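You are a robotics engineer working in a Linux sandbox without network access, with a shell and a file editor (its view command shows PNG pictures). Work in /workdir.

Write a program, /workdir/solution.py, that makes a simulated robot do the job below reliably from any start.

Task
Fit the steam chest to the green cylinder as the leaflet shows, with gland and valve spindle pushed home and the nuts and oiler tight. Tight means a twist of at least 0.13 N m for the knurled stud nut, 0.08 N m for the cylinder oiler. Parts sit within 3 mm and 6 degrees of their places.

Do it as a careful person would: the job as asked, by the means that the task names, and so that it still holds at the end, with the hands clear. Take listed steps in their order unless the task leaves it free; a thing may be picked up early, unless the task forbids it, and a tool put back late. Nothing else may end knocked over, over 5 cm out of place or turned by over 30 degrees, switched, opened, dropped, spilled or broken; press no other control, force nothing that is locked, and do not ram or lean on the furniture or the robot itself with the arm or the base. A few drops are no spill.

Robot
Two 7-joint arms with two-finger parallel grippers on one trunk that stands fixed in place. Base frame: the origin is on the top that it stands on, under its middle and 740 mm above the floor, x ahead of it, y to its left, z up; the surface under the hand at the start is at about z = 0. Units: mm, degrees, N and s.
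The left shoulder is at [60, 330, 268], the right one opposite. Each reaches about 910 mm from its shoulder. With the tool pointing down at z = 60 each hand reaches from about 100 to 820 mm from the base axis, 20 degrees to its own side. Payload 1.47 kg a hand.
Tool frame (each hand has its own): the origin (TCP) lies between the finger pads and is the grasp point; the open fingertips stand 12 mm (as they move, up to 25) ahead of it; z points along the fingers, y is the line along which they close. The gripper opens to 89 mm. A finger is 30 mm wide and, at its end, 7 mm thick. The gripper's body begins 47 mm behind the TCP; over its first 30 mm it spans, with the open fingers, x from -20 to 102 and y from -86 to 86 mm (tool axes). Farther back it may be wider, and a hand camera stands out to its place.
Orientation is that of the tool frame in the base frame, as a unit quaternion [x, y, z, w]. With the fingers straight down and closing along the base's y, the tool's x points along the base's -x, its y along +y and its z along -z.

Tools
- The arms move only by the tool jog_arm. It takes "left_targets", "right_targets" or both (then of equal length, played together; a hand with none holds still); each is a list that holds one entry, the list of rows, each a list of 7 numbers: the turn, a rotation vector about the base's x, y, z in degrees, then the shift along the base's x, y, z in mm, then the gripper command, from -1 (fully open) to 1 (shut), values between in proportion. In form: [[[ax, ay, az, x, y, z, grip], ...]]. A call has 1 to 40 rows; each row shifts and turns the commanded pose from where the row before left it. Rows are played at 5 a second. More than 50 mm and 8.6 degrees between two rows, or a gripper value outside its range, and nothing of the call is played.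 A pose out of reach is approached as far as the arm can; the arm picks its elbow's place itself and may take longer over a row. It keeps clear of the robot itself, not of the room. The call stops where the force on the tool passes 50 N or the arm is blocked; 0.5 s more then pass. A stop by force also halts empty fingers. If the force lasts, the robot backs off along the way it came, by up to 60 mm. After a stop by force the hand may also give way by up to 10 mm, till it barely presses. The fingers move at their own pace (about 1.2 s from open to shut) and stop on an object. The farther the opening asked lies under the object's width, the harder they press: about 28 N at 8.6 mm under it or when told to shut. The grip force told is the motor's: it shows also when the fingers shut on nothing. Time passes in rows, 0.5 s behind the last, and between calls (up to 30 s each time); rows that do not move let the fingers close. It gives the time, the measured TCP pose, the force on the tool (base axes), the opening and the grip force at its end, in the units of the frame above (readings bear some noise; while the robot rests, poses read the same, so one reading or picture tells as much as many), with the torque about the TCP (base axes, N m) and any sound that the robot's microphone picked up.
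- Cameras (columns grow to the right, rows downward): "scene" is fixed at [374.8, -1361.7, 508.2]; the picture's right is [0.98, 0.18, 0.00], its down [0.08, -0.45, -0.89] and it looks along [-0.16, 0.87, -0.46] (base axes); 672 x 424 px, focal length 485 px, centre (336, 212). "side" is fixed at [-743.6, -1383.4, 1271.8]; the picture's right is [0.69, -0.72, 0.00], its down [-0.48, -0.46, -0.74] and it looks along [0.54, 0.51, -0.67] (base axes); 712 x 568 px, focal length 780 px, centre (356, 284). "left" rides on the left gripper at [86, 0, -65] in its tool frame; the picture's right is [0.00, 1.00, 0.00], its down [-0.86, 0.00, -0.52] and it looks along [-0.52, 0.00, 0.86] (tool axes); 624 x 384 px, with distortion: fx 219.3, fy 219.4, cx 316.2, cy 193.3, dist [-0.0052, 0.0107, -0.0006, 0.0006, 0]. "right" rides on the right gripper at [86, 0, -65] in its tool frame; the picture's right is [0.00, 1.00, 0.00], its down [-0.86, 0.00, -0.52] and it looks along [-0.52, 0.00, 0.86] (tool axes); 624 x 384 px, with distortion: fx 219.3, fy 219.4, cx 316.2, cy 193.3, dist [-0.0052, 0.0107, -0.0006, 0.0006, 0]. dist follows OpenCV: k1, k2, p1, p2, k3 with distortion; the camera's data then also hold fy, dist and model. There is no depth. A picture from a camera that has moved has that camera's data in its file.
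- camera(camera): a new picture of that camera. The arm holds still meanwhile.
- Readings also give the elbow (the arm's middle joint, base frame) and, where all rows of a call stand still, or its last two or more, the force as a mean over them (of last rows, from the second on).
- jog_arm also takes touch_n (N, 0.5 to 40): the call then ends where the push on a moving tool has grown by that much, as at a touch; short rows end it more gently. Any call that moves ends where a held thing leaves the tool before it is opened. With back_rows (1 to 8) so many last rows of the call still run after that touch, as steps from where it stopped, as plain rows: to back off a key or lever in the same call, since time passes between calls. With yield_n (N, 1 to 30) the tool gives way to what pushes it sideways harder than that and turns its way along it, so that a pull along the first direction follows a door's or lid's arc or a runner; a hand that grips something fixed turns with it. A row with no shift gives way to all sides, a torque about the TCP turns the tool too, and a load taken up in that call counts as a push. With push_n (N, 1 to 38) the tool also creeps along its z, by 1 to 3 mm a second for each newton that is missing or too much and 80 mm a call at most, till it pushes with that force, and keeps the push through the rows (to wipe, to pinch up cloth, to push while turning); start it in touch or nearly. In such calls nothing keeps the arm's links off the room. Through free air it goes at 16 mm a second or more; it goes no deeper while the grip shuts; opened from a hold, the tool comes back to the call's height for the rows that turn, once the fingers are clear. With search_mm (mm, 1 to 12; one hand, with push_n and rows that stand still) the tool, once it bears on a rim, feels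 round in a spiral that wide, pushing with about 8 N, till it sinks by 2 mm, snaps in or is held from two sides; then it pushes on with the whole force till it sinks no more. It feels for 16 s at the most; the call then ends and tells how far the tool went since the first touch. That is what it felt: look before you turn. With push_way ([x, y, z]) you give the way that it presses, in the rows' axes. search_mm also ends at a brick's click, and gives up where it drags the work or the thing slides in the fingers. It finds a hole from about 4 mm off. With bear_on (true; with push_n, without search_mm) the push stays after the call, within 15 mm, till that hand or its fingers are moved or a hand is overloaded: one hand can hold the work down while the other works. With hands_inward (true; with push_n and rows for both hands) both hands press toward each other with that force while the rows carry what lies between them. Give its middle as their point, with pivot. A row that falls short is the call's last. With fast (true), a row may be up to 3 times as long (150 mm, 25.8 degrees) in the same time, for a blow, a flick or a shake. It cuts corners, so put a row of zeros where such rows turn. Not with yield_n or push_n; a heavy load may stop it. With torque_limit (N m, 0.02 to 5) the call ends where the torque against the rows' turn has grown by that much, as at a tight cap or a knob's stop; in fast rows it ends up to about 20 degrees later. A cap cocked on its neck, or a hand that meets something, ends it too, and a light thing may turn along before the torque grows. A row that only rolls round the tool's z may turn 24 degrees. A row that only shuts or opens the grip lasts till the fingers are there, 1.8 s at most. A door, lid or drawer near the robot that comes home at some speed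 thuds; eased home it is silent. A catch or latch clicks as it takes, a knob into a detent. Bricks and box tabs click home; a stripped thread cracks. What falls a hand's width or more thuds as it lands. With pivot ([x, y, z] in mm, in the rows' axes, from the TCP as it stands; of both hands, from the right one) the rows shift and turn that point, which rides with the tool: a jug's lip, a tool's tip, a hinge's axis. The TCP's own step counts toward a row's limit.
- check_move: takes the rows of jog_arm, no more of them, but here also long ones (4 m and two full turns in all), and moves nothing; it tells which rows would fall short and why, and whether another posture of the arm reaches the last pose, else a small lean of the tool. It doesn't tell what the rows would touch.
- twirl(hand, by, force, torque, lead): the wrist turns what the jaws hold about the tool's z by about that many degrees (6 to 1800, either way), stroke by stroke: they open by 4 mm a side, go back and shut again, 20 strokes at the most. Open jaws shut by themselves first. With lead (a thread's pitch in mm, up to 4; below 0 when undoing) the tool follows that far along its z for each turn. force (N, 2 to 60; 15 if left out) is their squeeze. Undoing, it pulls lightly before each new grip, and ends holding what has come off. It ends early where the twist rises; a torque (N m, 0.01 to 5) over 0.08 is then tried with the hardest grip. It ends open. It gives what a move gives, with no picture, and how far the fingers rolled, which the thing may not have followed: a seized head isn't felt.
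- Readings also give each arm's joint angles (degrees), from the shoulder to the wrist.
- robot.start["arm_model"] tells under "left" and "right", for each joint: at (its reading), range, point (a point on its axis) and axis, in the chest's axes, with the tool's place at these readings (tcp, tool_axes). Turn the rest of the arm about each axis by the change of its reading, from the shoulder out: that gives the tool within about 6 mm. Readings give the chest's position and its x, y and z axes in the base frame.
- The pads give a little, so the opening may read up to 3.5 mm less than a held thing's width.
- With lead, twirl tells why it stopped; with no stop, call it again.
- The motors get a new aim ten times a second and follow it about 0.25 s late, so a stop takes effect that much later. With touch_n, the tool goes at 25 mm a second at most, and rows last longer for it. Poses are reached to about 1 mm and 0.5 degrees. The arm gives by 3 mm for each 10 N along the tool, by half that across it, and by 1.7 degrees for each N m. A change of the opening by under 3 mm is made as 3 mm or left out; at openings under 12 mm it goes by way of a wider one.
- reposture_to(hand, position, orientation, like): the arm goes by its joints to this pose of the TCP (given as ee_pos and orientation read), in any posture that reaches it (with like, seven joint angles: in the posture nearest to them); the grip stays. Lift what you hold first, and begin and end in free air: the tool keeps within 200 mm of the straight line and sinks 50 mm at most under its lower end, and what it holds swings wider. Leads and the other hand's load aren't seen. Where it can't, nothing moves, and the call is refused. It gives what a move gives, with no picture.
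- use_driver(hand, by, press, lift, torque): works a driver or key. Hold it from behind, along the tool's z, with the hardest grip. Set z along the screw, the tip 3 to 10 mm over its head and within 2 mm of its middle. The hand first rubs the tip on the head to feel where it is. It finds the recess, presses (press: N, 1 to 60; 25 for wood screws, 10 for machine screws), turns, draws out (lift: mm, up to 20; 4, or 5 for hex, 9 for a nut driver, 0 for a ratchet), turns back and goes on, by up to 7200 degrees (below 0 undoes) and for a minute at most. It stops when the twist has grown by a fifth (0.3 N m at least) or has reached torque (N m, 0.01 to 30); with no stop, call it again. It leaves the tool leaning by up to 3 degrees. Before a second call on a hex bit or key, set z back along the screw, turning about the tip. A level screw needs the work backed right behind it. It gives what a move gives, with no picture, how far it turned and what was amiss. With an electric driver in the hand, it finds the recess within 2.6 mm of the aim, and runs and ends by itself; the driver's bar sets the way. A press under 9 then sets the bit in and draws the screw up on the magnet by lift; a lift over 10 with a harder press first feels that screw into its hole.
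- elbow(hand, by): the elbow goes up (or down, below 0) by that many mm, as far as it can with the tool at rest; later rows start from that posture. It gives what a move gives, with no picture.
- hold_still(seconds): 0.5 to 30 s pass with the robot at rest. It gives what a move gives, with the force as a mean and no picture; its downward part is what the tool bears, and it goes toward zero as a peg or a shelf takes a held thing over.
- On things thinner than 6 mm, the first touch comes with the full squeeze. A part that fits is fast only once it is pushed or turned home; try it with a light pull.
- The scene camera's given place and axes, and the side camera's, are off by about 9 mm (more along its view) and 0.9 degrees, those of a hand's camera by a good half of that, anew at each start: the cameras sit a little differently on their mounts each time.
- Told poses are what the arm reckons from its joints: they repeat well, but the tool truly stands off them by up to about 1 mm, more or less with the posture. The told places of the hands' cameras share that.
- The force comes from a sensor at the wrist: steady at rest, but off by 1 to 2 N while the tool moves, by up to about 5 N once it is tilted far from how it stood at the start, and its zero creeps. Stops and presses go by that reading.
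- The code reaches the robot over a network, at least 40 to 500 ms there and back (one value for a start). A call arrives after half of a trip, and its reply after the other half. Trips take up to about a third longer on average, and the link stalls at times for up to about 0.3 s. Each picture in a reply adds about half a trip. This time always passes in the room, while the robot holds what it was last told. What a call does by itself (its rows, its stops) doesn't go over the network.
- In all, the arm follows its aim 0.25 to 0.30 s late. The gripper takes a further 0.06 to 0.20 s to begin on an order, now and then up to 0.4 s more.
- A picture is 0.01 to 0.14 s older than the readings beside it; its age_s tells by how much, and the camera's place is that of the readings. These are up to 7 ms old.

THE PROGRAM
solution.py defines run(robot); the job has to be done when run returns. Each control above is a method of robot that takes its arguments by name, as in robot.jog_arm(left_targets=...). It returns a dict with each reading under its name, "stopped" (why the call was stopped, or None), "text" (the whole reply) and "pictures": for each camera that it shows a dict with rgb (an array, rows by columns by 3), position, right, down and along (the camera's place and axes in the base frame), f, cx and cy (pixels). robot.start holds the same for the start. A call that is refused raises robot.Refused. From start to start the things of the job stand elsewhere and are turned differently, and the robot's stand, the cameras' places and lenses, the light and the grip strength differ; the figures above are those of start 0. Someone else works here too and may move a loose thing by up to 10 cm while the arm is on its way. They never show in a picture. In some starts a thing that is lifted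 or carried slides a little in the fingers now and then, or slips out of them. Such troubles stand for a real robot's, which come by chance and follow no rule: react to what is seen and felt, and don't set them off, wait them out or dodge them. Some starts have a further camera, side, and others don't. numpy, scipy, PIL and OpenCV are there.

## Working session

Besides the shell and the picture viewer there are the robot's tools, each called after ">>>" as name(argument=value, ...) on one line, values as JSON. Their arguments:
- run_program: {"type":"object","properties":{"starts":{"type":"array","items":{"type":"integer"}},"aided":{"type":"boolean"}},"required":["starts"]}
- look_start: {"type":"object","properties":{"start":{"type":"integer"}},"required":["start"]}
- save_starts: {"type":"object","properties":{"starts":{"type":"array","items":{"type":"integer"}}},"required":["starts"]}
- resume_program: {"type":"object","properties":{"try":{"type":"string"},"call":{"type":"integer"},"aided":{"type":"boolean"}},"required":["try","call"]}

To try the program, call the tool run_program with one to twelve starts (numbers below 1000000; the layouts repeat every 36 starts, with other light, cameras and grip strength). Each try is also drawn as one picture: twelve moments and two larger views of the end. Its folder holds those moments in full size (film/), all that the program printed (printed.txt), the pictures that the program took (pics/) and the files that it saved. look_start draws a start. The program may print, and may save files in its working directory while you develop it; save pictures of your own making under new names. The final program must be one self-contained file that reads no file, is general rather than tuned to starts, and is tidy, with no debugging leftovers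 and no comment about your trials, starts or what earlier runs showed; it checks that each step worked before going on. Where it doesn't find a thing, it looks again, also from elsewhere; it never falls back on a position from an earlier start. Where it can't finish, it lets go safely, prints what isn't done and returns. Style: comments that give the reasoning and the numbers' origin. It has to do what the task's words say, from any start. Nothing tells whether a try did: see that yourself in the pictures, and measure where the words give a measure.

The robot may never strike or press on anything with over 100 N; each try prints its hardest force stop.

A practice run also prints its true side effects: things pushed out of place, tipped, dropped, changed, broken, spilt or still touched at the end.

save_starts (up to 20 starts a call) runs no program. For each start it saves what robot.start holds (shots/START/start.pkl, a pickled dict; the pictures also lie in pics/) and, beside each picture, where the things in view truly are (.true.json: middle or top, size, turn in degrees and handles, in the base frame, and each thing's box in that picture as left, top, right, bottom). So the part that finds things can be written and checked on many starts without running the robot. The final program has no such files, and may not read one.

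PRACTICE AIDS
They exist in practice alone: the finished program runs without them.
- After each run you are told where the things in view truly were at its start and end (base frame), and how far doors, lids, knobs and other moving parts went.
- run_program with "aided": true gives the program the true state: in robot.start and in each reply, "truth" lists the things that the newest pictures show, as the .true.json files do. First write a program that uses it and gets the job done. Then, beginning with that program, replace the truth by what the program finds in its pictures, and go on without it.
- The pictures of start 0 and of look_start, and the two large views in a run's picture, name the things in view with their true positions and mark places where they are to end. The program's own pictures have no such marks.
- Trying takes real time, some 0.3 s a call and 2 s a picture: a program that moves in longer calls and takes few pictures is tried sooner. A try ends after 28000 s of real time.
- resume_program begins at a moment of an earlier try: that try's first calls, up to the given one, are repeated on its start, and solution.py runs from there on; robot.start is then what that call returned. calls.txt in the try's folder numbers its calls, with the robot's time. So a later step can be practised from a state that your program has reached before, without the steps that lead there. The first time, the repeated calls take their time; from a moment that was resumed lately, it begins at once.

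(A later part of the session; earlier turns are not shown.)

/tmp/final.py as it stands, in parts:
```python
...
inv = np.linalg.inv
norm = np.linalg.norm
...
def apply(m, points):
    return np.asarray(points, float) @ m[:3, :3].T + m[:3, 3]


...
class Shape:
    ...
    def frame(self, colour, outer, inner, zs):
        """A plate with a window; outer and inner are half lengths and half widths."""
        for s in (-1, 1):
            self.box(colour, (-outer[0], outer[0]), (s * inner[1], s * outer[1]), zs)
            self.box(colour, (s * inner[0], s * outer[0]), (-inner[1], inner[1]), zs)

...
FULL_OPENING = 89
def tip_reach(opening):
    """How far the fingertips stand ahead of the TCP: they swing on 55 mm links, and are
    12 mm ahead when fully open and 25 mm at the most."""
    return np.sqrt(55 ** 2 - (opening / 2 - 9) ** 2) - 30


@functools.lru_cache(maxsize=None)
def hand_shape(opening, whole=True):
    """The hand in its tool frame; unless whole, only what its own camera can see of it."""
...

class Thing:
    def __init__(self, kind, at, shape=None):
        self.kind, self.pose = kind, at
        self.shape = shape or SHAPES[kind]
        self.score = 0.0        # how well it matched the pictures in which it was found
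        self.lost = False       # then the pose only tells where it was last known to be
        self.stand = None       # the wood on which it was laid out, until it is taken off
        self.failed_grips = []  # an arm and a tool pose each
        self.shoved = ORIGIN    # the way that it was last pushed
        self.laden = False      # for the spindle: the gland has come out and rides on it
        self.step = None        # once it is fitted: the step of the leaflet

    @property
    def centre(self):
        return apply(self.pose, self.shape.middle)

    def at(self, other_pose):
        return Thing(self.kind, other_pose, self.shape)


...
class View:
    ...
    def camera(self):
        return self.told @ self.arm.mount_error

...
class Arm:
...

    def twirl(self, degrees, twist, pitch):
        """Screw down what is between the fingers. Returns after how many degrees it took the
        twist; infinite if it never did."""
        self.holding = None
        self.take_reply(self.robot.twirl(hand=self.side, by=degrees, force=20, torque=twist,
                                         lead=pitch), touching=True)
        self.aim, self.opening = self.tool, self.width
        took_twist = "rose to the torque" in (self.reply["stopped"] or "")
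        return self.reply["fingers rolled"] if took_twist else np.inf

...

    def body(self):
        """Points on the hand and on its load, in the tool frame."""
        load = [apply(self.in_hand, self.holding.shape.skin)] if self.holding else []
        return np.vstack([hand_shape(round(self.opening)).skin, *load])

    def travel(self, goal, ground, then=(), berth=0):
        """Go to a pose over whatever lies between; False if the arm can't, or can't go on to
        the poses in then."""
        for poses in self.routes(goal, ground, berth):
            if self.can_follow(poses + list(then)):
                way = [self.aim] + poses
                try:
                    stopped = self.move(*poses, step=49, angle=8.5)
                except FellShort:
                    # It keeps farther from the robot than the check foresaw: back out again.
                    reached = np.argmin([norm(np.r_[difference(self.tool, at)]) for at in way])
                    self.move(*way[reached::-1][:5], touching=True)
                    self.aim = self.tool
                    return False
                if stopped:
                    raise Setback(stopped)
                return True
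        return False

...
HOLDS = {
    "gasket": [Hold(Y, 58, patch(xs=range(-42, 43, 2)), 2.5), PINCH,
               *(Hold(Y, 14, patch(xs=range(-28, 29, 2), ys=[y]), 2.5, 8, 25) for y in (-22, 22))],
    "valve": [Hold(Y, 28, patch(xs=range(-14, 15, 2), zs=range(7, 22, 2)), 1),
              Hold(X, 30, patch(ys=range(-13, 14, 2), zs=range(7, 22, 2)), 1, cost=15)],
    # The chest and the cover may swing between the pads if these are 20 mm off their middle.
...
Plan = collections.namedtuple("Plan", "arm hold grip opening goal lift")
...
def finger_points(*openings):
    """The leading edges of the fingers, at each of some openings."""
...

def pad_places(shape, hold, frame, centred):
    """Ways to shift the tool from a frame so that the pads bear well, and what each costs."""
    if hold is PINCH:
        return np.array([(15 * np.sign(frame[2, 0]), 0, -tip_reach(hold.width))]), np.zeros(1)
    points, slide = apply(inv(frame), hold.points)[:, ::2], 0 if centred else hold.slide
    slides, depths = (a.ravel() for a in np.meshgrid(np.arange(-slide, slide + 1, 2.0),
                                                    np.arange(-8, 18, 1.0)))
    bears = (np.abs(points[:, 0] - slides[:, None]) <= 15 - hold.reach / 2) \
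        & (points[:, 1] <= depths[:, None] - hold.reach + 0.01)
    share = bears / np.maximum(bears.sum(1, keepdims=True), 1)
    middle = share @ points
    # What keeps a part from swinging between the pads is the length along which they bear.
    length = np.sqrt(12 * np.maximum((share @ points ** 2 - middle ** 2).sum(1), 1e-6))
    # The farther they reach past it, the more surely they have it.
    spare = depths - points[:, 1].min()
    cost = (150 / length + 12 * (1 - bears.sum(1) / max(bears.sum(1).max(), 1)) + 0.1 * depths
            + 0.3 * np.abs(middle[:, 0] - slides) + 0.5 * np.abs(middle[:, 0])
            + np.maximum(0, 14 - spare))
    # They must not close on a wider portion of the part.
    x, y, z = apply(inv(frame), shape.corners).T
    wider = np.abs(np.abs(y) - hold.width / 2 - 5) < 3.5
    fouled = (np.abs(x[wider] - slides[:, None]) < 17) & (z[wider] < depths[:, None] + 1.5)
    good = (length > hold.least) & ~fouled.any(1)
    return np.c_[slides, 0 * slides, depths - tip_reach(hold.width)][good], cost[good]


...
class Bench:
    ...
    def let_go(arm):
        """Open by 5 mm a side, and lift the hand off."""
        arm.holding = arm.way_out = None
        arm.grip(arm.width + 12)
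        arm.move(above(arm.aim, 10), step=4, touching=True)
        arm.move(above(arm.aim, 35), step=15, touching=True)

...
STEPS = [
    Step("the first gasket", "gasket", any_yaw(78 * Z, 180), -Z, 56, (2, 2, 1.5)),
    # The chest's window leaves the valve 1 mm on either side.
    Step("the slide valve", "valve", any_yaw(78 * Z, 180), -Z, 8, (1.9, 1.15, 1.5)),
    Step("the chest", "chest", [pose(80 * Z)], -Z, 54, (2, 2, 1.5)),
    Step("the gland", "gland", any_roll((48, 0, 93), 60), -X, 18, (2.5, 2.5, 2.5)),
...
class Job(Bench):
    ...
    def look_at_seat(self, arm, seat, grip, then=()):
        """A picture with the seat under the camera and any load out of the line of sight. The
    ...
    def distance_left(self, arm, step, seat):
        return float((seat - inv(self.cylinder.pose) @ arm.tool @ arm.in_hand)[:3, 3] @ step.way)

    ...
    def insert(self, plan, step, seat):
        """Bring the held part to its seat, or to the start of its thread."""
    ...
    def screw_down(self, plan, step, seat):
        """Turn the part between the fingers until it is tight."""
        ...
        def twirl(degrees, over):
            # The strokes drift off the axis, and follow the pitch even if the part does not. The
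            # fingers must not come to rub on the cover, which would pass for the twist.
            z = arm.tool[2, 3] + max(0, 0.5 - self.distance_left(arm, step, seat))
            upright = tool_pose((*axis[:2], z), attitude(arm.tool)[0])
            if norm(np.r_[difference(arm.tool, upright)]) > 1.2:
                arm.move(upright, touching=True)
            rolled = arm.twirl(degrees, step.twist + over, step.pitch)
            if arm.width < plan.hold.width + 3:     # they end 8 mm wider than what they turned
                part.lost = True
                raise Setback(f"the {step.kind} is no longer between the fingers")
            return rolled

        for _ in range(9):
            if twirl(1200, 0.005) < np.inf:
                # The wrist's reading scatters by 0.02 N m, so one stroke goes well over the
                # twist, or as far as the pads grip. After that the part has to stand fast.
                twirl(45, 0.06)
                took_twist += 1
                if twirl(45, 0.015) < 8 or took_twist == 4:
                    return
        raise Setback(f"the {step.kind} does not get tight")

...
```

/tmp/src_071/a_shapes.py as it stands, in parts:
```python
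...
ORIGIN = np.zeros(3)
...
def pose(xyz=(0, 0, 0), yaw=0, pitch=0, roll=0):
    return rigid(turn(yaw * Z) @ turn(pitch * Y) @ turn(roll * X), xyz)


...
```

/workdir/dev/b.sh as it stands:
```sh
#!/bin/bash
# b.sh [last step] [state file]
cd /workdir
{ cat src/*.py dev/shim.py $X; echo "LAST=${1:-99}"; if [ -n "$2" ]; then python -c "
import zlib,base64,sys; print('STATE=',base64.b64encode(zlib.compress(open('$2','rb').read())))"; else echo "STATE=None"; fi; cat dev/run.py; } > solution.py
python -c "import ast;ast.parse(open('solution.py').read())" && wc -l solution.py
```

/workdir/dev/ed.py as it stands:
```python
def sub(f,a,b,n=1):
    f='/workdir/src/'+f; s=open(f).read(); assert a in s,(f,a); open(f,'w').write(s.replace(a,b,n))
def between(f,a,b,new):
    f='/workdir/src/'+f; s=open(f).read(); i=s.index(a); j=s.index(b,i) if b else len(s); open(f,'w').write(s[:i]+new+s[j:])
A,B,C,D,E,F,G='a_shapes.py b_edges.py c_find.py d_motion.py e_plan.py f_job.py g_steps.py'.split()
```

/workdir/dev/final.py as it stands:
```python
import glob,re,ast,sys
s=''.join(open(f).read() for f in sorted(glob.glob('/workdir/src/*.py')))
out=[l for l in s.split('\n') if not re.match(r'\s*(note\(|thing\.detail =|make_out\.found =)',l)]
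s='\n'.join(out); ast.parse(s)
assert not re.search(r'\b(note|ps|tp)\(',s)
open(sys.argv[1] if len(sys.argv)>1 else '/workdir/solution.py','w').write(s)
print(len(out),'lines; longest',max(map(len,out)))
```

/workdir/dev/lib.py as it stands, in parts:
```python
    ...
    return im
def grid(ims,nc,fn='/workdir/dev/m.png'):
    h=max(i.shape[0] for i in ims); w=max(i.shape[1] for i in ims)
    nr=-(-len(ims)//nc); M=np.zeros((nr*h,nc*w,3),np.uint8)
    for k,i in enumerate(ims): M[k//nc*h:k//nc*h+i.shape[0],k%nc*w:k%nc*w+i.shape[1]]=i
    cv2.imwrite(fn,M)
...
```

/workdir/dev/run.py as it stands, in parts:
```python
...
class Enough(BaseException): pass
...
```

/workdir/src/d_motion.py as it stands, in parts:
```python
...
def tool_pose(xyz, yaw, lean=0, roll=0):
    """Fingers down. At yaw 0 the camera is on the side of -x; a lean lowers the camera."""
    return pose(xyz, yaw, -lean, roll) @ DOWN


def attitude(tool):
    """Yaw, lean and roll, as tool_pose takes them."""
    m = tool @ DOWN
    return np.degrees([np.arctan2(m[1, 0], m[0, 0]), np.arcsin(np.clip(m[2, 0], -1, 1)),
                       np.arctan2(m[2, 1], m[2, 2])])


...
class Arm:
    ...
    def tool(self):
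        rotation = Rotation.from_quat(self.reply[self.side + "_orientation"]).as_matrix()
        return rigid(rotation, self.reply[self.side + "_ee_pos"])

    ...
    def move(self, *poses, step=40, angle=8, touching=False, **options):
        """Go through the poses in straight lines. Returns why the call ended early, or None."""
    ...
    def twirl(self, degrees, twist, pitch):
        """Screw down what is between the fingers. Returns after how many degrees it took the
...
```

```bash
cd /workdir && cat > dev/nut0.py <<'EOF'
import numpy as np
from scipy.spatial.transform import Rotation as R
class N:
    def __init__(s,robot,side='right'):
        s.robot=robot; s.side=side; s.f=open('log.txt','w'); s.r=robot.hold_still(seconds=.5); s.xy=np.array(s.r[side+'_ee_pos'][:2])
    def p(s,*a): print(*a,file=s.f,flush=True)
    def yaw(s):
        r=s.robot.camera(camera=s.side)
        T=[t for t in r['truth'] if 'stud nut' in t['name'] and t['centre'][2]>100]
        return [t['yaw'] for t in T][0] if T else None
    def jog(s,rows,**k):
        s.r=s.robot.jog_arm(**{s.side+'_targets':[[[float(x) for x in r] for r in rows]]},**k); return s.r
    def J(s): return s.r[s.side+'_joint angles'][6]
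    def T(s): return s.r[s.side+'_wrist_torque'][2]
    def F(s): return s.r[s.side+'_force']
    def W(s): return s.r[s.side+'_width']
    def roll(s,deg,g,per=20,**k):
        n=max(1,int(np.ceil(abs(deg)/per))); return s.jog([[0,0,-deg/n,0,0,0,g]]*n,**k)
    def grip(s,g): return s.jog([[0,0,0,0,0,0,g]])
    def back(s,j=45):
        s.grip(.37); s.roll(j-s.J(),.37)
    def tw(s,by,force,torque):
        r=s.r=s.robot.twirl(hand=s.side,by=by,force=force,torque=torque,lead=0.05)
        s.p('tw',by,force,torque,'->',r['fingers rolled'],r['strokes'],bool(r['stopped']),'z',r[s.side+'_ee_pos'][2],'yaw',s.yaw()); return r
EOF
cat dev/nut0.py > solution.py; cat >> solution.py <<'EOF'
def run(robot):
    n=N(robot)
    n.jog([[0,0,0,0,0,144-n.r['right_ee_pos'][2],0.37]])
    n.p('yaw',n.yaw(),n.J())
    z=[n.grip(.37)['right_wrist_torque'][2] for _ in range(10)]; n.p('zero',np.mean(z),np.std(z))
    n.roll(110-n.J(),.37); n.grip(1); n.roll(-70,1); n.p('undone',n.yaw(),n.J(),n.W(),n.F())
    for i in range(14):
        t=[]
        for k in range(4):
            n.roll(2,1); t.append(n.T())
        n.p('J',n.J(),'yaw',n.yaw(),'T',round(np.mean(t)-np.mean(z),3),n.W(),n.F())
    for rep in range(2):
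        n.back(); n.grip(1); n.roll(120,1,per=24); n.p('normal 120',n.yaw(),n.T(),n.W(),n.F())
    for rep in range(3):
        n.back(); n.grip(1); n.roll(120,1,per=25,fast=True); n.p('fast 120',n.yaw(),n.T(),n.W(),n.F())
    for rep in range(3):
        n.back(); n.roll(120,1,per=15); n.p('shut while rolling',n.yaw(),n.T(),n.W(),n.F())
    for rep in range(2):
        n.back(); n.grip(1); n.jog([[0,0,-20,0,0,0,1],[0,0,0,0,0,0,1],[0,0,0,0,0,0,1]]*6); n.p('jerks',n.yaw(),n.T(),n.W(),n.F())
    n.back()
EOF
```

```text
(no output)
```

>>> resume_program(try="071_start1255", call=321, aided=true)

```text
start 1255: the program ran to its end; ended at 860 s after 136 calls; force stops 0; side effects: none; picture: runs/075_start1255/film.png
truly, at the start (base frame, mm): copper gasket middle [248.0, 164.0, 21.0], turned -111.0 degrees; steam chest middle [130.0, -15.0, 13.0], turned 23.0 degrees; slide valve middle [341.0, -25.0, 11.0], turned 68.0 degrees; brass gland middle [447.0, -230.0, 10.0], turned -41.0 degrees; valve spindle middle [131.0, -453.0, 25.0], turned -116.0 degrees; copper gasket middle [338.0, 129.0, 21.0], turned -111.0 degrees; chest cover middle [126.0, -209.0, 13.0], turned -32.0 degrees; cylinder oiler middle [320.0, -417.0, 12.0], turned 14.0 degrees; knurled stud nut middle [421.0, -102.0, 6.0], turned -52.0 degrees; knurled stud nut middle [265.0, -453.0, 6.0], turned 94.0 degrees; knurled stud nut middle [261.0, -399.0, 6.0], turned -61.0 degrees; knurled stud nut middle [380.0, -247.0, 6.0], turned -112.0 degrees; green cylinder middle [296.0, -204.0, 65.0], turned -90.0 degrees; double gear middle [6.0, -835.0, 19.0], turned -56.0 degrees; idler gear middle [131.0, -840.0, 19.0], turned -73.0 degrees; leaflet middle [590.0, -238.0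, 133.0], turned -91.0 degrees
truly, at the end (base frame, mm): copper gasket middle [296.0, -185.0, 107.0], turned 90.0 degrees; steam chest middle [297.0, -184.0, 93.0], turned -90.0 degrees; brass gland middle [297.0, -234.0, 92.0], turned -90.0 degrees; valve spindle middle [297.0, -207.0, 92.0], turned -90.0 degrees; copper gasket middle [295.0, -185.0, 79.0], turned 90.0 degrees; chest cover middle [297.0, -184.0, 121.0], turned -90.0 degrees; cylinder oiler middle [320.0, -417.0, 12.0], turned 14.0 degrees; knurled stud nut middle [421.0, -102.0, 6.0], turned -52.0 degrees; knurled stud nut middle [265.0, -453.0, 6.0], turned 94.0 degrees; knurled stud nut middle [261.0, -399.0, 6.0], turned -61.0 degrees; knurled stud nut middle [317.0, -225.0, 122.0], turned 170.0 degrees; green cylinder middle [296.0, -204.0, 65.0], turned -90.0 degrees; leaflet middle [590.0, -238.0, 133.0], turned -91.0 degrees; spindle rest middle [129.0, -456.0, 14.0], turned -116.0 degrees; steel spoke middle [256.0, 481.0, 22.0], turned 1.0 degrees; steel spoke middle [256.0, 442.0, 22.0], turned 0.0 degrees
```

```bash
cd /workdir; cat runs/075_start1255/log.txt
```

```text
yaw 174.0 45.0
zero -0.003 0.0045825756949558405
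undone -122.0 40.7 17.7 [2.1, -2.9, 1.2]
J 47.6 yaw -128.0 T 0.01 17.7 [1.5, -2.2, 1.3]
J 54.8 yaw -135.0 T 0.013 17.7 [-0.1, 0.7, 1.2]
J 61.5 yaw -143.0 T 0.013 17.7 [0.1, 0.6, 1.1]
J 68.6 yaw -150.0 T 0.046 17.7 [-0.2, 0.6, 1.0]
J 75.3 yaw -156.0 T 0.058 17.7 [3.1, 1.9, 1.0]
J 82.2 yaw -161.0 T 0.078 17.9 [4.1, 1.0, 0.9]
J 88.7 yaw -164.0 T 0.076 17.9 [3.3, 1.4, 1.3]
J 95.6 yaw -164.0 T 0.061 17.9 [3.2, 0.8, 1.2]
J 102.5 yaw -166.0 T 0.083 17.7 [3.1, 1.2, 1.3]
J 109.1 yaw -172.0 T 0.088 17.7 [3.6, 1.4, 0.9]
J 116.2 yaw -175.0 T 0.093 17.9 [5.0, -1.4, 1.4]
J 123.6 yaw -175.0 T 0.036 17.9 [4.7, -1.3, 1.1]
J 130.0 yaw -175.0 T 0.046 17.7 [3.8, -1.7, 2.7]
J 137.0 yaw -176.0 T 0.076 17.9 [4.3, -1.0, 1.4]
normal 120 176.0 0.09 17.9 [1.1, -2.2, 1.5]
normal 120 175.0 0.08 17.9 [-1.3, -3.3, 3.5]
fast 120 174.0 0.1 17.9 [1.3, -2.4, 2.1]
fast 120 173.0 0.07 17.9 [2.4, -3.2, 1.9]
fast 120 173.0 0.1 17.9 [2.2, -2.9, 1.8]
shut while rolling 173.0 0.1 17.9 [1.9, -3.1, 2.1]
shut while rolling 172.0 0.11 17.9 [1.3, -2.3, 1.4]
shut while rolling 172.0 0.12 17.9 [1.7, -3.5, 1.7]
jerks 171.0 0.08 17.9 [1.6, -3.2, 2.2]
jerks 170.0 0.11 17.9 [2.0, -3.2, 2.1]
```

```bash
cd /workdir && cat dev/nut0.py > solution.py; cat >> solution.py <<'EOF'
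def run(robot):
    n=N(robot)
    n.jog([[0,0,0,0,0,144-n.r['right_ee_pos'][2],0.37]])
    n.p('yaw',n.yaw(),n.J())
    n.roll(170-n.J(),.37); n.grip(1); n.roll(-130,1); n.grip(.37); n.p('undone',n.yaw(),n.J())
    for t in (.03,.045,.06,.075,.09,.105,.12):
        n.tw(120,60,t)
    for rep in range(3): n.tw(300,60,.135)
    # tilted grip
    for tilt in (4,-4):
        n.back(60)
        y=R.from_quat(n.r['right_orientation']).as_matrix()[:,0]
        n.jog([[*(tilt*y),0,0,0,.37]],pivot=[0,0,-21]); n.grip(1); n.p('tilted',n.W(),n.F())
        p=n.xy-np.array(n.r['right_ee_pos'][:2])
        n.jog([[0,0,-5,0,0,0,1]]*16,pivot=[float(p[0]),float(p[1]),-21]); n.p(' turned',n.yaw(),n.T(),n.W(),n.F())
        n.grip(.37)
        y=R.from_quat(n.r['right_orientation']).as_matrix()[:,0]
        n.jog([[*(-tilt*y),0,0,0,.37]],pivot=[0,0,-21])
    n.back()
EOF
```

```text
(no output)
```

>>> resume_program(try="071_start1255", call=321, aided=true)

```text
start 1255: the program ran to its end; ended at 907 s after 46 calls; force stops 0; side effects: none; picture: runs/076_start1255/film.png
truly, at the start (base frame, mm): copper gasket middle [248.0, 164.0, 21.0], turned -111.0 degrees; steam chest middle [130.0, -15.0, 13.0], turned 23.0 degrees; slide valve middle [341.0, -25.0, 11.0], turned 68.0 degrees; brass gland middle [447.0, -230.0, 10.0], turned -41.0 degrees; valve spindle middle [131.0, -453.0, 25.0], turned -116.0 degrees; copper gasket middle [338.0, 129.0, 21.0], turned -111.0 degrees; chest cover middle [126.0, -209.0, 13.0], turned -32.0 degrees; cylinder oiler middle [320.0, -417.0, 12.0], turned 14.0 degrees; knurled stud nut middle [421.0, -102.0, 6.0], turned -52.0 degrees; knurled stud nut middle [265.0, -453.0, 6.0], turned 94.0 degrees; knurled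 stud nut middle [261.0, -399.0, 6.0], turned -61.0 degrees; knurled stud nut middle [380.0, -247.0, 6.0], turned -112.0 degrees; green cylinder middle [296.0, -204.0, 65.0], turned -90.0 degrees; double gear middle [6.0, -835.0, 19.0], turned -56.0 degrees; idler gear middle [131.0, -840.0, 19.0], turned -73.0 degrees; leaflet middle [590.0, -238.0, 133.0], turned -91.0 degrees
truly, at the end (base frame, mm): copper gasket middle [295.0, -186.0, 107.0], turned 89.0 degrees; steam chest middle [296.0, -185.0, 93.0], turned -91.0 degrees; brass gland middle [295.0, -234.0, 92.0], turned -91.0 degrees; valve spindle middle [296.0, -208.0, 92.0], turned -91.0 degrees; copper gasket middle [294.0, -185.0, 79.0], turned 89.0 degrees; chest cover middle [296.0, -185.0, 121.0], turned -91.0 degrees; cylinder oiler middle [320.0, -417.0, 12.0], turned 14.0 degrees; knurled stud nut middle [421.0, -102.0, 6.0], turned -52.0 degrees; knurled stud nut middle [265.0, -453.0, 6.0], turned 94.0 degrees; knurled stud nut middle [261.0, -399.0, 6.0], turned -61.0 degrees; knurled stud nut middle [316.0, -226.0, 122.0], turned 141.0 degrees; green cylinder middle [295.0, -204.0, 65.0], turned -91.0 degrees; leaflet middle [590.0, -238.0, 133.0], turned -91.0 degrees; spindle rest middle [129.0, -456.0, 14.0], turned -116.0 degrees; steel spoke middle [256.0, 481.0, 22.0], turned 1.0 degrees; steel spoke middle [256.0, 442.0, 22.0], turned 0.0 degrees
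```

```bash
cd /workdir; cat runs/076_start1255/log.txt
```

```text
yaw 174.0 45.0
undone -75.0 40.7
tw 120 60 0.03 -> 41.0 2 True z 143.3 yaw -138.0
tw 120 60 0.045 -> 2.0 2 True z 143.1 yaw -142.0
tw 120 60 0.06 -> 1.0 2 True z 142.9 yaw -150.0
tw 120 60 0.075 -> 1.0 2 True z 142.8 yaw -161.0
tw 120 60 0.09 -> 1.0 2 True z 142.5 yaw -166.0
tw 120 60 0.105 -> 1.0 2 True z 142.3 yaw -171.0
tw 120 60 0.12 -> 17.0 2 True z 141.9 yaw -175.0
tw 300 60 0.135 -> 19.0 2 True z 141.1 yaw 173.0
tw 300 60 0.135 -> 17.0 2 True z 141.0 yaw 165.0
tw 300 60 0.135 -> 1.0 2 True z 140.9 yaw 164.0
tilted 17.9 [0.0, -0.1, 3.9]
 turned 158.0 0.08 18.4 [1.2, -2.2, 5.1]
tilted 17.9 [2.9, 1.4, 3.8]
 turned 140.0 0.09 17.9 [9.4, -1.8, 1.3]
```

```bash
cd /workdir && grep -n "def nut_shape" -A10 src/a_shapes.py; cat > dev/nut1.py <<'EOF'
def note(*a): pass
class N:
    def __init__(s,robot,side='right'):
        s.robot=robot; s.side=side; s.f=open('log.txt','w')
        a=s.a=Arm.__new__(Arm); a.robot=robot; a.side=side; a.reply=robot.hold_still(seconds=.5); a.holding=a.way_out=None; a.aim=a.tool; a.landings=1; a.opening=28; a.roll_sign=1
        s.xy=a.tool[:2,3]; s.y0=attitude(a.tool)[0]
    def p(s,*a): print(*a,file=s.f,flush=True)
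    def yaw(s):
        r=s.robot.camera(camera=s.side)
        T=[t for t in r['truth'] if 'stud nut' in t['name'] and t['centre'][2]>100]
        return [t['yaw'] for t in T][0] if T else None
    def stroke(s,z=144,tilt=0,lean=0,off=(0,0),per=5,total=60,parts=3):
        a=s.a
        def at(y): return pose((*s.xy,122),y)@pose((*off,0))@tool_pose(ORIGIN,0,lean,tilt)@pose((0,0,122-z))
        a.move(at(s.y0),angle=8,touching=True); z0=a.wrench; a.grip(0); out=[(a.wrench-z0)[0].round(1).tolist()]
        for k in range(parts):
            ys=s.y0-np.linspace(k,k+1,int(total/parts/per)+1)[1:]*total/parts
            a.move(*map(at,ys),angle=24,touching=True); w=a.wrench-z0; out.append((round(float(w[1,2]),2),(w[0]@a.tool[:3,:3]).round(1).tolist(),a.width))
        a.grip(28); s.p('z',z,'tilt',tilt,'lean',lean,'off',off,'per',per,'-> yaw',s.yaw(),out)
EOF
cat src/[a-d]*.py dev/nut1.py > solution.py; cat >> solution.py <<'EOF'
def run(robot):
    n=N(robot); n.p(n.yaw(),n.xy,n.y0); n.xy=n.xy+(0.3,-0.6)
    n.stroke()
    n.stroke(z=142.3)
    n.stroke(lean=5,z=145)
    n.stroke(off=(0,1.5))
    n.stroke(tilt=2)
    n.stroke(tilt=-2)
    n.stroke(tilt=4)
    n.stroke(tilt=-4)
    n.stroke(tilt=4,z=142.5)
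    n.stroke(tilt=-4,z=142.5)
    n.stroke(tilt=7,z=143.5)
    n.stroke(tilt=-7,z=143.5)
EOF
```

```text
339:def nut_shape():
340-    """The collar goes down on the cover."""
341-    s = Shape()
342-    s.lathe("brass", ORIGIN, Z, [(0, 5.7), (3, 5.7)])
343-    s.lathe("brass", ORIGIN, Z, [(3, 8.8), (12, 8.8)], sides=16)
344-    for z, radius, count in ((0, 2.8, 16), (0, 5.7, 20), (3, 8.8, 32), (12, 8.8, 32), (12, 2.4, 16)):
345-        s.circle(z * Z, Z, radius, count)
346-    s.plain = np.vstack([12 * Z + radius * s.spokes(Z, 24) for radius in (5, 5.7, 6.4)])
347-    return s
348-
349-
```

>>> resume_program(try="071_start1255", call=321, aided=true)

```text
start 1255: the program ran to its end; ended at 837 s after 86 calls; force stops 0; side effects: sc cover is still touched; picture: runs/077_start1255/film.png
truly, at the start (base frame, mm): copper gasket middle [248.0, 164.0, 21.0], turned -111.0 degrees; steam chest middle [130.0, -15.0, 13.0], turned 23.0 degrees; slide valve middle [341.0, -25.0, 11.0], turned 68.0 degrees; brass gland middle [447.0, -230.0, 10.0], turned -41.0 degrees; valve spindle middle [131.0, -453.0, 25.0], turned -116.0 degrees; copper gasket middle [338.0, 129.0, 21.0], turned -111.0 degrees; chest cover middle [126.0, -209.0, 13.0], turned -32.0 degrees; cylinder oiler middle [320.0, -417.0, 12.0], turned 14.0 degrees; knurled stud nut middle [421.0, -102.0, 6.0], turned -52.0 degrees; knurled stud nut middle [265.0, -453.0, 6.0], turned 94.0 degrees; knurled stud nut middle [261.0, -399.0, 6.0], turned -61.0 degrees; knurled stud nut middle [380.0, -247.0, 6.0], turned -112.0 degrees; green cylinder middle [296.0, -204.0, 65.0], turned -90.0 degrees; double gear middle [6.0, -835.0, 19.0], turned -56.0 degrees; idler gear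 middle [131.0, -840.0, 19.0], turned -73.0 degrees; leaflet middle [590.0, -238.0, 133.0], turned -91.0 degrees
truly, at the end (base frame, mm): copper gasket middle [296.0, -185.0, 107.0], turned 90.0 degrees; steam chest middle [297.0, -184.0, 93.0], turned -90.0 degrees; brass gland middle [297.0, -234.0, 92.0], turned -90.0 degrees; valve spindle middle [297.0, -207.0, 92.0], turned -90.0 degrees; copper gasket middle [295.0, -185.0, 79.0], turned 90.0 degrees; chest cover middle [297.0, -184.0, 121.0], turned -90.0 degrees; cylinder oiler middle [320.0, -417.0, 12.0], turned 14.0 degrees; knurled stud nut middle [421.0, -102.0, 6.0], turned -52.0 degrees; knurled stud nut middle [265.0, -453.0, 6.0], turned 94.0 degrees; knurled stud nut middle [261.0, -399.0, 6.0], turned -61.0 degrees; knurled stud nut middle [317.0, -225.0, 122.0], turned 165.0 degrees; green cylinder middle [296.0, -204.0, 65.0], turned -90.0 degrees; leaflet middle [590.0, -238.0, 133.0], turned -91.0 degrees; spindle rest middle [129.0, -456.0, 14.0], turned -116.0 degrees; steel spoke middle [256.0, 481.0, 22.0], turned 1.0 degrees; steel spoke middle [256.0, 442.0, 22.0], turned 0.0 degrees
```

```bash
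cd /workdir; cat runs/077_start1255/log.txt
```

```text
174.0 [ 317.1 -223.9] 135.4824043974285
z 144 tilt 0 lean 0 off (0, 0) per 5 -> yaw 174.0 [[2.1, 1.7, 0.2], (0.05, [-0.2, -1.3, -0.2], 17.7), (0.07, [-0.4, -0.8, -0.3], 17.7), (0.04, [-1.2, -3.7, -0.3], 17.7)]
z 142.3 tilt 0 lean 0 off (0, 0) per 5 -> yaw 173.0 [[-0.1, 0.1, 0.1], (0.06, [0.0, 0.1, -0.2], 17.7), (0.12, [0.1, 0.6, -0.7], 17.7), (0.05, [-0.4, -2.2, -0.2], 17.9)]
z 145 tilt 0 lean 5 off (0, 0) per 5 -> yaw 172.0 [[0.5, 0.1, 0.5], (0.03, [-0.2, 0.7, -0.3], 17.7), (0.09, [0.2, 0.0, 0.1], 17.7), (0.04, [-0.1, -0.5, -0.4], 17.9)]
z 144 tilt 0 lean 0 off (0, 1.5) per 5 -> yaw 172.0 [[3.1, 3.3, 0.1], (0.06, [-2.8, -5.2, -0.2], 17.7), (0.08, [-1.9, -4.6, -0.2], 17.7), (0.04, [-1.9, -4.6, -0.1], 17.9)]
z 144 tilt 2 lean 0 off (0, 0) per 5 -> yaw 171.0 [[2.0, 2.3, 0.0], (0.03, [-2.3, -3.3, 0.1], 17.7), (0.07, [-1.0, -3.3, -0.4], 17.9), (0.03, [-1.6, -2.8, -0.2], 17.9)]
z 144 tilt -2 lean 0 off (0, 0) per 5 -> yaw 171.0 [[3.3, 2.9, -0.2], (0.06, [-1.1, -4.1, -0.9], 17.7), (0.07, [0.5, -3.1, -1.7], 17.9), (0.05, [-2.4, -5.6, -0.4], 17.9)]
z 144 tilt 4 lean 0 off (0, 0) per 5 -> yaw 171.0 [[2.2, 1.3, 0.0], (0.04, [-2.6, -3.6, -0.0], 17.9), (0.08, [-0.6, -3.5, -0.7], 17.9), (0.05, [-1.4, -3.6, -0.9], 17.9)]
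z 144 tilt -4 lean 0 off (0, 0) per 5 -> yaw 170.0 [[1.7, 1.9, 0.3], (0.04, [-1.4, -3.0, -1.3], 17.9), (0.07, [-0.6, -2.7, -1.9], 17.9), (0.04, [-2.1, -4.7, 0.2], 18.4)]
z 142.5 tilt 4 lean 0 off (0, 0) per 5 -> yaw 166.0 [[1.5, 1.6, 0.1], (0.06, [-1.8, -3.3, -0.3], 17.9), (0.04, [-6.5, -4.8, -0.6], 18.4), (0.09, [-3.0, -6.8, -0.7], 18.4)]
z 142.5 tilt -4 lean 0 off (0, 0) per 5 -> yaw 166.0 [[2.3, 2.1, 0.3], (0.06, [-1.2, -3.7, -0.5], 18.4), (0.1, [-1.6, -4.8, 0.4], 18.4), (0.08, [-1.3, -3.3, -1.6], 18.4)]
z 143.5 tilt 7 lean 0 off (0, 0) per 5 -> yaw 166.0 [[1.6, 1.0, 0.1], (0.08, [-2.0, -3.7, -0.4], 18.9), (0.05, [-1.6, -2.6, -2.7], 18.9), (0.09, [-0.8, -2.6, -2.6], 18.9)]
z 143.5 tilt -7 lean 0 off (0, 0) per 5 -> yaw 165.0 [[2.2, 2.1, 0.1], (0.07, [-2.2, -4.1, -1.2], 18.9), (0.07, [-1.7, -4.3, -1.4], 18.9), (0.09, [-1.8, -2.7, -1.8], 18.9)]
```

```bash
cd /workdir && cat > /tmp/e5.py <<'EOF'
import sys; sys.path.insert(0,'/workdir/dev')
from ed import *
sub(D,'''    def twirl(self, degrees, twist, pitch):''','''    def twirl(self, degrees, twist, pitch, squeeze):''')
sub(D,'''force=20, torque=twist,
''','''force=squeeze, torque=twist,
''')
sub(G,'''            z = arm.tool[2, 3] + max(0, 0.5 - self.distance_left(arm, step, seat))
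''','''            z = arm.tool[2, 3] + max(0, 0.5 - self.distance_left(arm, step, seat))
            if took_twist > 1:      # the pads slip at about that twist; more of them holds better
                z = (self.cylinder.pose @ seat)[2, 3] + 1 + tip_reach(plan.hold.width)
''')
sub(G,'''            rolled = arm.twirl(degrees, step.twist + over, step.pitch)
''','''            # Once it is down it hardly sinks any more, and takes the hardest grip.
            rolled = arm.twirl(degrees, step.twist + over,
                               *((0.05, 60) if took_twist else (step.pitch, 20)))
''')
sub(G,'''                twirl(45, 0.06)
                took_twist += 1
''','''                took_twist += 1
                twirl(45, 0.06)
''')
# fingers on their way
s=open('/workdir/src/'+E).read()
i=s.index('@functools.lru_cache(maxsize=None)\ndef finger_points'); j=s.index('def pad_places')
fp=s[i:j]; open('/workdir/src/'+E,'w').write(s[:i]+s[j:])
sub(A,'class Thing:',fp+'class Thing:')
between(D,'    def body(self):','    def travel(','''    def body(self):
        """Points on the hand and on its load, in the tool frame. Empty fingers open and close
        while the hand moves, so they may be anywhere."""
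        if self.holding:
            return np.vstack([hand_shape(round(self.width)).skin,
                              apply(self.in_hand, self.holding.shape.skin)])
        return np.vstack([hand_shape(round(self.opening)).skin, finger_points(0, 22, 44, 66, 88)])

''')
EOF
python /tmp/e5.py && python dev/final.py /tmp/final.py && grep -n "\.body()\|\.twirl(" src/*.py | cut -c1-170; ls runs/071_start1255/s08*; cat > dev/x18.py <<'EOF'
def _work(self, errors):
    arm=self.right; step=STEPS[7]
    step=min(STEPS[7:11],key=lambda s:norm((self.cylinder.pose@s.seats[0])[:2,3]-arm.tool[:2,3])); seat=step.seats[0]
    arm.aim=arm.tool; arm.opening=28; arm.parked=False
    grip=tool_pose((0,0,27.5),0); arm.in_hand=inv(grip); arm.holding=Thing('nut',np.eye(4))
    plan=Plan(arm,HOLDS['nut'][0],grip,28,None,0)
    _tw=arm.twirl
    def tw(*a):
        r=_tw(*a); t=arm.robot.camera(camera='right')['truth']; note('YAW',a,r,[x['yaw'] for x in t if 'stud nut' in x['name'] and x['centre'][2]>100]); return r
    arm.twirl=tw
    self.screw_down(plan,step,seat); self.let_go(arm); arm.opening=FULL_OPENING; self.look_at_seat(arm,seat,grip)
    raise Enough()
Job.work=_work
EOF
X=dev/x18.py dev/b.sh 99 $(ls runs/071_start1255/s08* | head -1)
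```

```text
2667 lines; longest 104
src/d_motion.py:205:        self.take_reply(self.robot.twirl(hand=self.side, by=degrees, force=squeeze, torque=twist,
src/d_motion.py:285:        body, cruise = self.body(), 0 if self.holding else self.CRUISE
src/d_motion.py:328:            room = min(ground.room(apply(moved(self.aim, t * shift), self.body()), 15)
src/f_job.py:51:        sink = self.ground().room(apply(tool, arm.body()), room)
src/f_job.py:398:            if not part and not arm.parked and self.ground().room(apply(arm.aim, arm.body()), 10) < 30:
src/g_steps.py:244:            rolled = arm.twirl(degrees, step.twist + over,
runs/071_start1255/s08_295.pkl
2782 solution.py
```

>>> resume_program(try="071_start1255", call=321, aided=true)

```text
start 1255: the program ran to its end; ended at 855 s after 23 calls; force stops 0; side effects: none; picture: runs/078_start1255/film.png
truly, at the start (base frame, mm): copper gasket middle [248.0, 164.0, 21.0], turned -111.0 degrees; steam chest middle [130.0, -15.0, 13.0], turned 23.0 degrees; slide valve middle [341.0, -25.0, 11.0], turned 68.0 degrees; brass gland middle [447.0, -230.0, 10.0], turned -41.0 degrees; valve spindle middle [131.0, -453.0, 25.0], turned -116.0 degrees; copper gasket middle [338.0, 129.0, 21.0], turned -111.0 degrees; chest cover middle [126.0, -209.0, 13.0], turned -32.0 degrees; cylinder oiler middle [320.0, -417.0, 12.0], turned 14.0 degrees; knurled stud nut middle [421.0, -102.0, 6.0], turned -52.0 degrees; knurled stud nut middle [265.0, -453.0, 6.0], turned 94.0 degrees; knurled stud nut middle [261.0, -399.0, 6.0], turned -61.0 degrees; knurled stud nut middle [380.0, -247.0, 6.0], turned -112.0 degrees; green cylinder middle [296.0, -204.0, 65.0], turned -90.0 degrees; double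 gear middle [6.0, -835.0, 19.0], turned -56.0 degrees; idler gear middle [131.0, -840.0, 19.0], turned -73.0 degrees; leaflet middle [590.0, -238.0, 133.0], turned -91.0 degrees
truly, at the end (base frame, mm): copper gasket middle [296.0, -185.0, 107.0], turned 90.0 degrees; steam chest middle [297.0, -184.0, 93.0], turned -90.0 degrees; brass gland middle [297.0, -234.0, 92.0], turned -90.0 degrees; valve spindle middle [297.0, -207.0, 92.0], turned -90.0 degrees; copper gasket middle [295.0, -185.0, 79.0], turned 90.0 degrees; chest cover middle [297.0, -184.0, 121.0], turned -90.0 degrees; cylinder oiler middle [320.0, -417.0, 12.0], turned 14.0 degrees; knurled stud nut middle [421.0, -102.0, 6.0], turned -52.0 degrees; knurled stud nut middle [265.0, -453.0, 6.0], turned 94.0 degrees; knurled stud nut middle [261.0, -399.0, 6.0], turned -61.0 degrees; knurled stud nut middle [318.0, -225.0, 122.0], turned 160.0 degrees; green cylinder middle [296.0, -204.0, 65.0], turned -90.0 degrees; leaflet middle [590.0, -238.0, 133.0], turned -91.0 degrees; spindle rest middle [129.0, -456.0, 14.0], turned -116.0 degrees; steel spoke middle [256.0, 481.0, 22.0], turned 1.0 degrees; steel spoke middle [256.0, 442.0, 22.0], turned 0.0 degrees
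855 s; real 272 cpu 1
```

```bash
cd /workdir; grep -v camera runs/078_start1255/log.txt | sed "s/, 'lead'.*} / /; s/the twist at the wrist//" | cut -c1-200
```

```text
1 728s hold_ r  {'seconds': 0.5} [ 317.1 -223.9  142.2  135.5    0.5    0.1] e  F [0.0, 0.5, 0.9] T [-0.1, -0.02, -0.01] w 27.1 J7 45.0 el 523  
2 729s jog_a r 1  [ 317.  -224.   143.5  135.5   -0.2   -0.1] e [-0.1 -0.1  0. ] F [0.0, 0.5, 0.8] T [-0.08, -0.02, 0.0] w 27.1 J7 45.3 el 520  
3 743s twirl r  {'by': 1200, 'force': 20, 'torque': 0.14 [ 317.8 -225.   143.    45.3    0.     0. ] e [ 0.7 -1.1 -0.5] F [0.0, 0.6, 1.2] T [-0.09, 0.0, 0.0] w 28.1 J7 123.8 el 484  rose to the torque
   # YAW (1200, 0.135, 0.8, 20) 62.0 [173.0]
5 744s jog_a r 1  [ 317.2 -224.2  143.1   45.3    0.     0. ] e [ 0.1 -0.3 -0.4] F [-0.5, 0.3, 0.6] T [-0.05, -0.07, 0.0] w 28.1 J7 123.9 el 484  
6 760s twirl r  {'by': 45, 'force': 60, 'torque': 0.19 [ 318.5 -225.2  144.1   61.8    0.1    0.1] e [ 1.4 -1.3  0.6] F [0.1, 0.7, 1.4] T [-0.11, 0.02, 0.0] w 27.6 J7 111.2 el 500  ['fingers rolled: 4
   # YAW (45, 0.19, 0.05, 60) inf [173.0]
8 761s jog_a r 1  [ 316.3 -223.5  143.8   61.6    0.     0.3] e [-0.8  0.4 -0.3] F [0.1, 0.6, 1.3] T [-0.09, 0.0, -0.01] w 27.6 J7 111.5 el 499  
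9 776s twirl r  {'by': 45, 'force': 60, 'torque': 0.15 [ 317.5 -224.9  144.1   17.6   -0.2    0. ] e [ 0.4 -1.   0. ] F [0.0, 0.7, 1.0] T [-0.12, 0.0, -0.01] w 27.6 J7 152.9 el 490  ['fingers rolled: 
   # YAW (45, 0.14500000000000002, 0.05, 60) inf [172.0]
11 824s twirl r  {'by': 1200, 'force': 60, 'torque': 0.14 [ 317.2 -224.1  143.4  133.1   -0.     0.1] e [-0.3  0.8 -0.7] F [0.0, 0.6, 1.3] T [-0.1, -0.01, 0.0] w 27.1 J7 47.9 el 521  rose to the torqu
   # YAW (1200, 0.135, 0.05, 60) 204.0 [171.0]
13 825s jog_a r 1  [ 317.5 -224.3  141.1  133.1   -0.     0.1] e [ 0.4 -0.4 -0.4] F [0.0, 0.6, 1.5] T [-0.1, 0.0, 0.0] w 27.1 J7 47.9 el 522  
14 832s twirl r  {'by': 45, 'force': 60, 'torque': 0.19 [ 317.7 -224.2  141.2   88.3   -0.1    0.1] e [ 0.6 -0.3 -0.3] F [0.1, 0.7, 1.3] T [-0.11, 0.01, 0.0] w 27.6 J7 91.6 el 520  ['fingers rolled: 4
   # YAW (45, 0.19, 0.05, 60) inf [159.0]
16 845s twirl r  {'by': 45, 'force': 60, 'torque': 0.15 [ 318.  -224.6  141.1   85.5    0.1    0.5] e [ 0.3 -0.4 -0.1] F [0.6, 0.1, 1.1] T [-0.02, 0.07, 0.0] w 26.9 J7 93.8 el 521  rose to the torque 
   # YAW (45, 0.14500000000000002, 0.05, 60) 1.0 [160.0]
18 846s jog_a r 1  [ 318.  -224.6  141.    85.5    0.1    0.5] e [ 0.   0.  -0.1] F [0.3, 0.5, 1.3] T [-0.08, 0.04, 0.0] w 38.9 J7 93.8 el 521  
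19 848s jog_a r 3  [ 318.4 -224.3  151.1   85.5    0.1    0.4] e [0.3 0.3 0. ] F [-0.2, 0.3, 1.4] T [-0.07, -0.03, -0.01] w 38.9 J7 93.9 el 518  
20 849s jog_a r 3  [ 317.7 -224.7  186.    85.5    0.1    0.4] e [-0.7 -0.1 -0.1] F [0.2, 0.5, 1.0] T [-0.1, 0.03, 0.0] w 38.9 J7 94.1 el 509  
21 check right 7 every row is in reach
22 855s jog_a r 25  [ 318.4 -269.4  195.2  -90.2   -0.2   -0.1] e [ 0.6 -0.1 -0.2] F [-0.1, 0.5, 1.5] T [-0.08, -0.03, 0.0] w 88.8 J7 -70.3 el 522  
```

```bash
cd /workdir && cat > /tmp/e6.py <<'EOF'
import sys; sys.path.insert(0,'/workdir/dev')
from ed import *
sub(G,'''            if took_twist > 1:      # the pads slip at about that twist; more of them holds better
''','''            if took_twist and step.kind == "nut":       # as much of the pads as can be, lest they slip
''')
EOF
python /tmp/e6.py && python dev/final.py && rm -rf /tmp/src_079 && cp -r src /tmp/src_079 && sed -n 1,45p solution.py && grep -n -i "#.*\(trial\|practice\|earlier run\|start [0-9]\|debug\|todo\)" solution.py; grep -n "open(\|print(\|truth\|pickle" solution.py; python - <<'EOF'
import ast,builtins
src=open('/workdir/solution.py').read(); t=ast.parse(src)
names={n.id for n in ast.walk(t) if isinstance(n,ast.Name) and isinstance(n.ctx,ast.Load)}|{n.attr for n in ast.walk(t) if isinstance(n,ast.Attribute)}
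print('unused defs',[n.name for n in ast.walk(t) if isinstance(n,(ast.FunctionDef,ast.ClassDef)) and n.name not in names and not n.name.startswith('__')])
defined={n.id for n in ast.walk(t) if isinstance(n,ast.Name) and isinstance(n.ctx,ast.Store)}|{n.name for n in ast.walk(t) if isinstance(n,(ast.FunctionDef,ast.ClassDef))}|{a.arg for a in ast.walk(t) if isinstance(a,ast.arg)}|{(a.asname or a.name) for n in ast.walk(t) if isinstance(n,(ast.Import,ast.ImportFrom)) for a in n.names}|{n.name for n in ast.walk(t) if isinstance(n,ast.ExceptHandler)}
print('undefined',{n.id for n in ast.walk(t) if isinstance(n,ast.Name)}-defined-set(dir(builtins)))
import importlib.util as u; s=u.spec_from_file_location('s','/workdir/solution.py'); m=u.module_from_spec(s); s.loader.exec_module(m); print(m.finger_points(0,22).shape)
EOF
md5sum solution.py
```

```text
2667 lines; longest 104
"""Fit the steam chest to the green cylinder, as the leaflet shows.

Leaflet order: gasket, slide valve, chest (bore on the piston rod's side), gland, valve
spindle, second gasket, cover, four nuts, oiler.

Everything is found with the two hand cameras. Colour proposes where a part lies; its edges,
matched to a model of the part, give its pose. Units are mm, degrees, N and N m.
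"""
import collections
import functools
import heapq
import itertools

import cv2
import numpy as np
from scipy.ndimage import map_coordinates
from scipy.spatial import ConvexHull
from scipy.spatial.transform import Rotation

# ------------------------------------------------------------------------------------------
# Poses, as 4 x 4 matrices
# ------------------------------------------------------------------------------------------
X, Y, Z = np.eye(3)
ORIGIN = np.zeros(3)
inv = np.linalg.inv
norm = np.linalg.norm


def rigid(rotation, xyz):
    m = np.eye(4)
    m[:3, :3], m[:3, 3] = rotation, xyz
    return m


def turn(degrees):
    """The rotation matrix of a rotation vector."""
    return cv2.Rodrigues(np.radians(np.asarray(degrees, float)))[0]


def pose(xyz=(0, 0, 0), yaw=0, pitch=0, roll=0):
    return rigid(turn(yaw * Z) @ turn(pitch * Y) @ turn(roll * X), xyz)


def apply(m, points):
    return np.asarray(points, float) @ m[:3, :3].T + m[:3, 3]
1395:    def out_in_the_open(self, place, berth):
1422:                leave, enter = (self.out_in_the_open(end, berth) for end in (a, b))
1431:                    places.append(self.out_in_the_open(place, berth) if leg in open_legs else place)
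1490:        ahead = self.out_in_the_open(self.aim[:3, 3], 0)[0] - self.aim[0, 3]
2652:                print(f"Setback with {step.name}: {error}.")
2664:            print(f"While clearing the hands: {error}.")
2666:    print(f"Not fitted: {undone}." if undone else "The steam chest is fitted.")
unused defs []
undefined set()
(116, 3)
8358819e1f907947ada71c3a0f5bbb4f  solution.py
```

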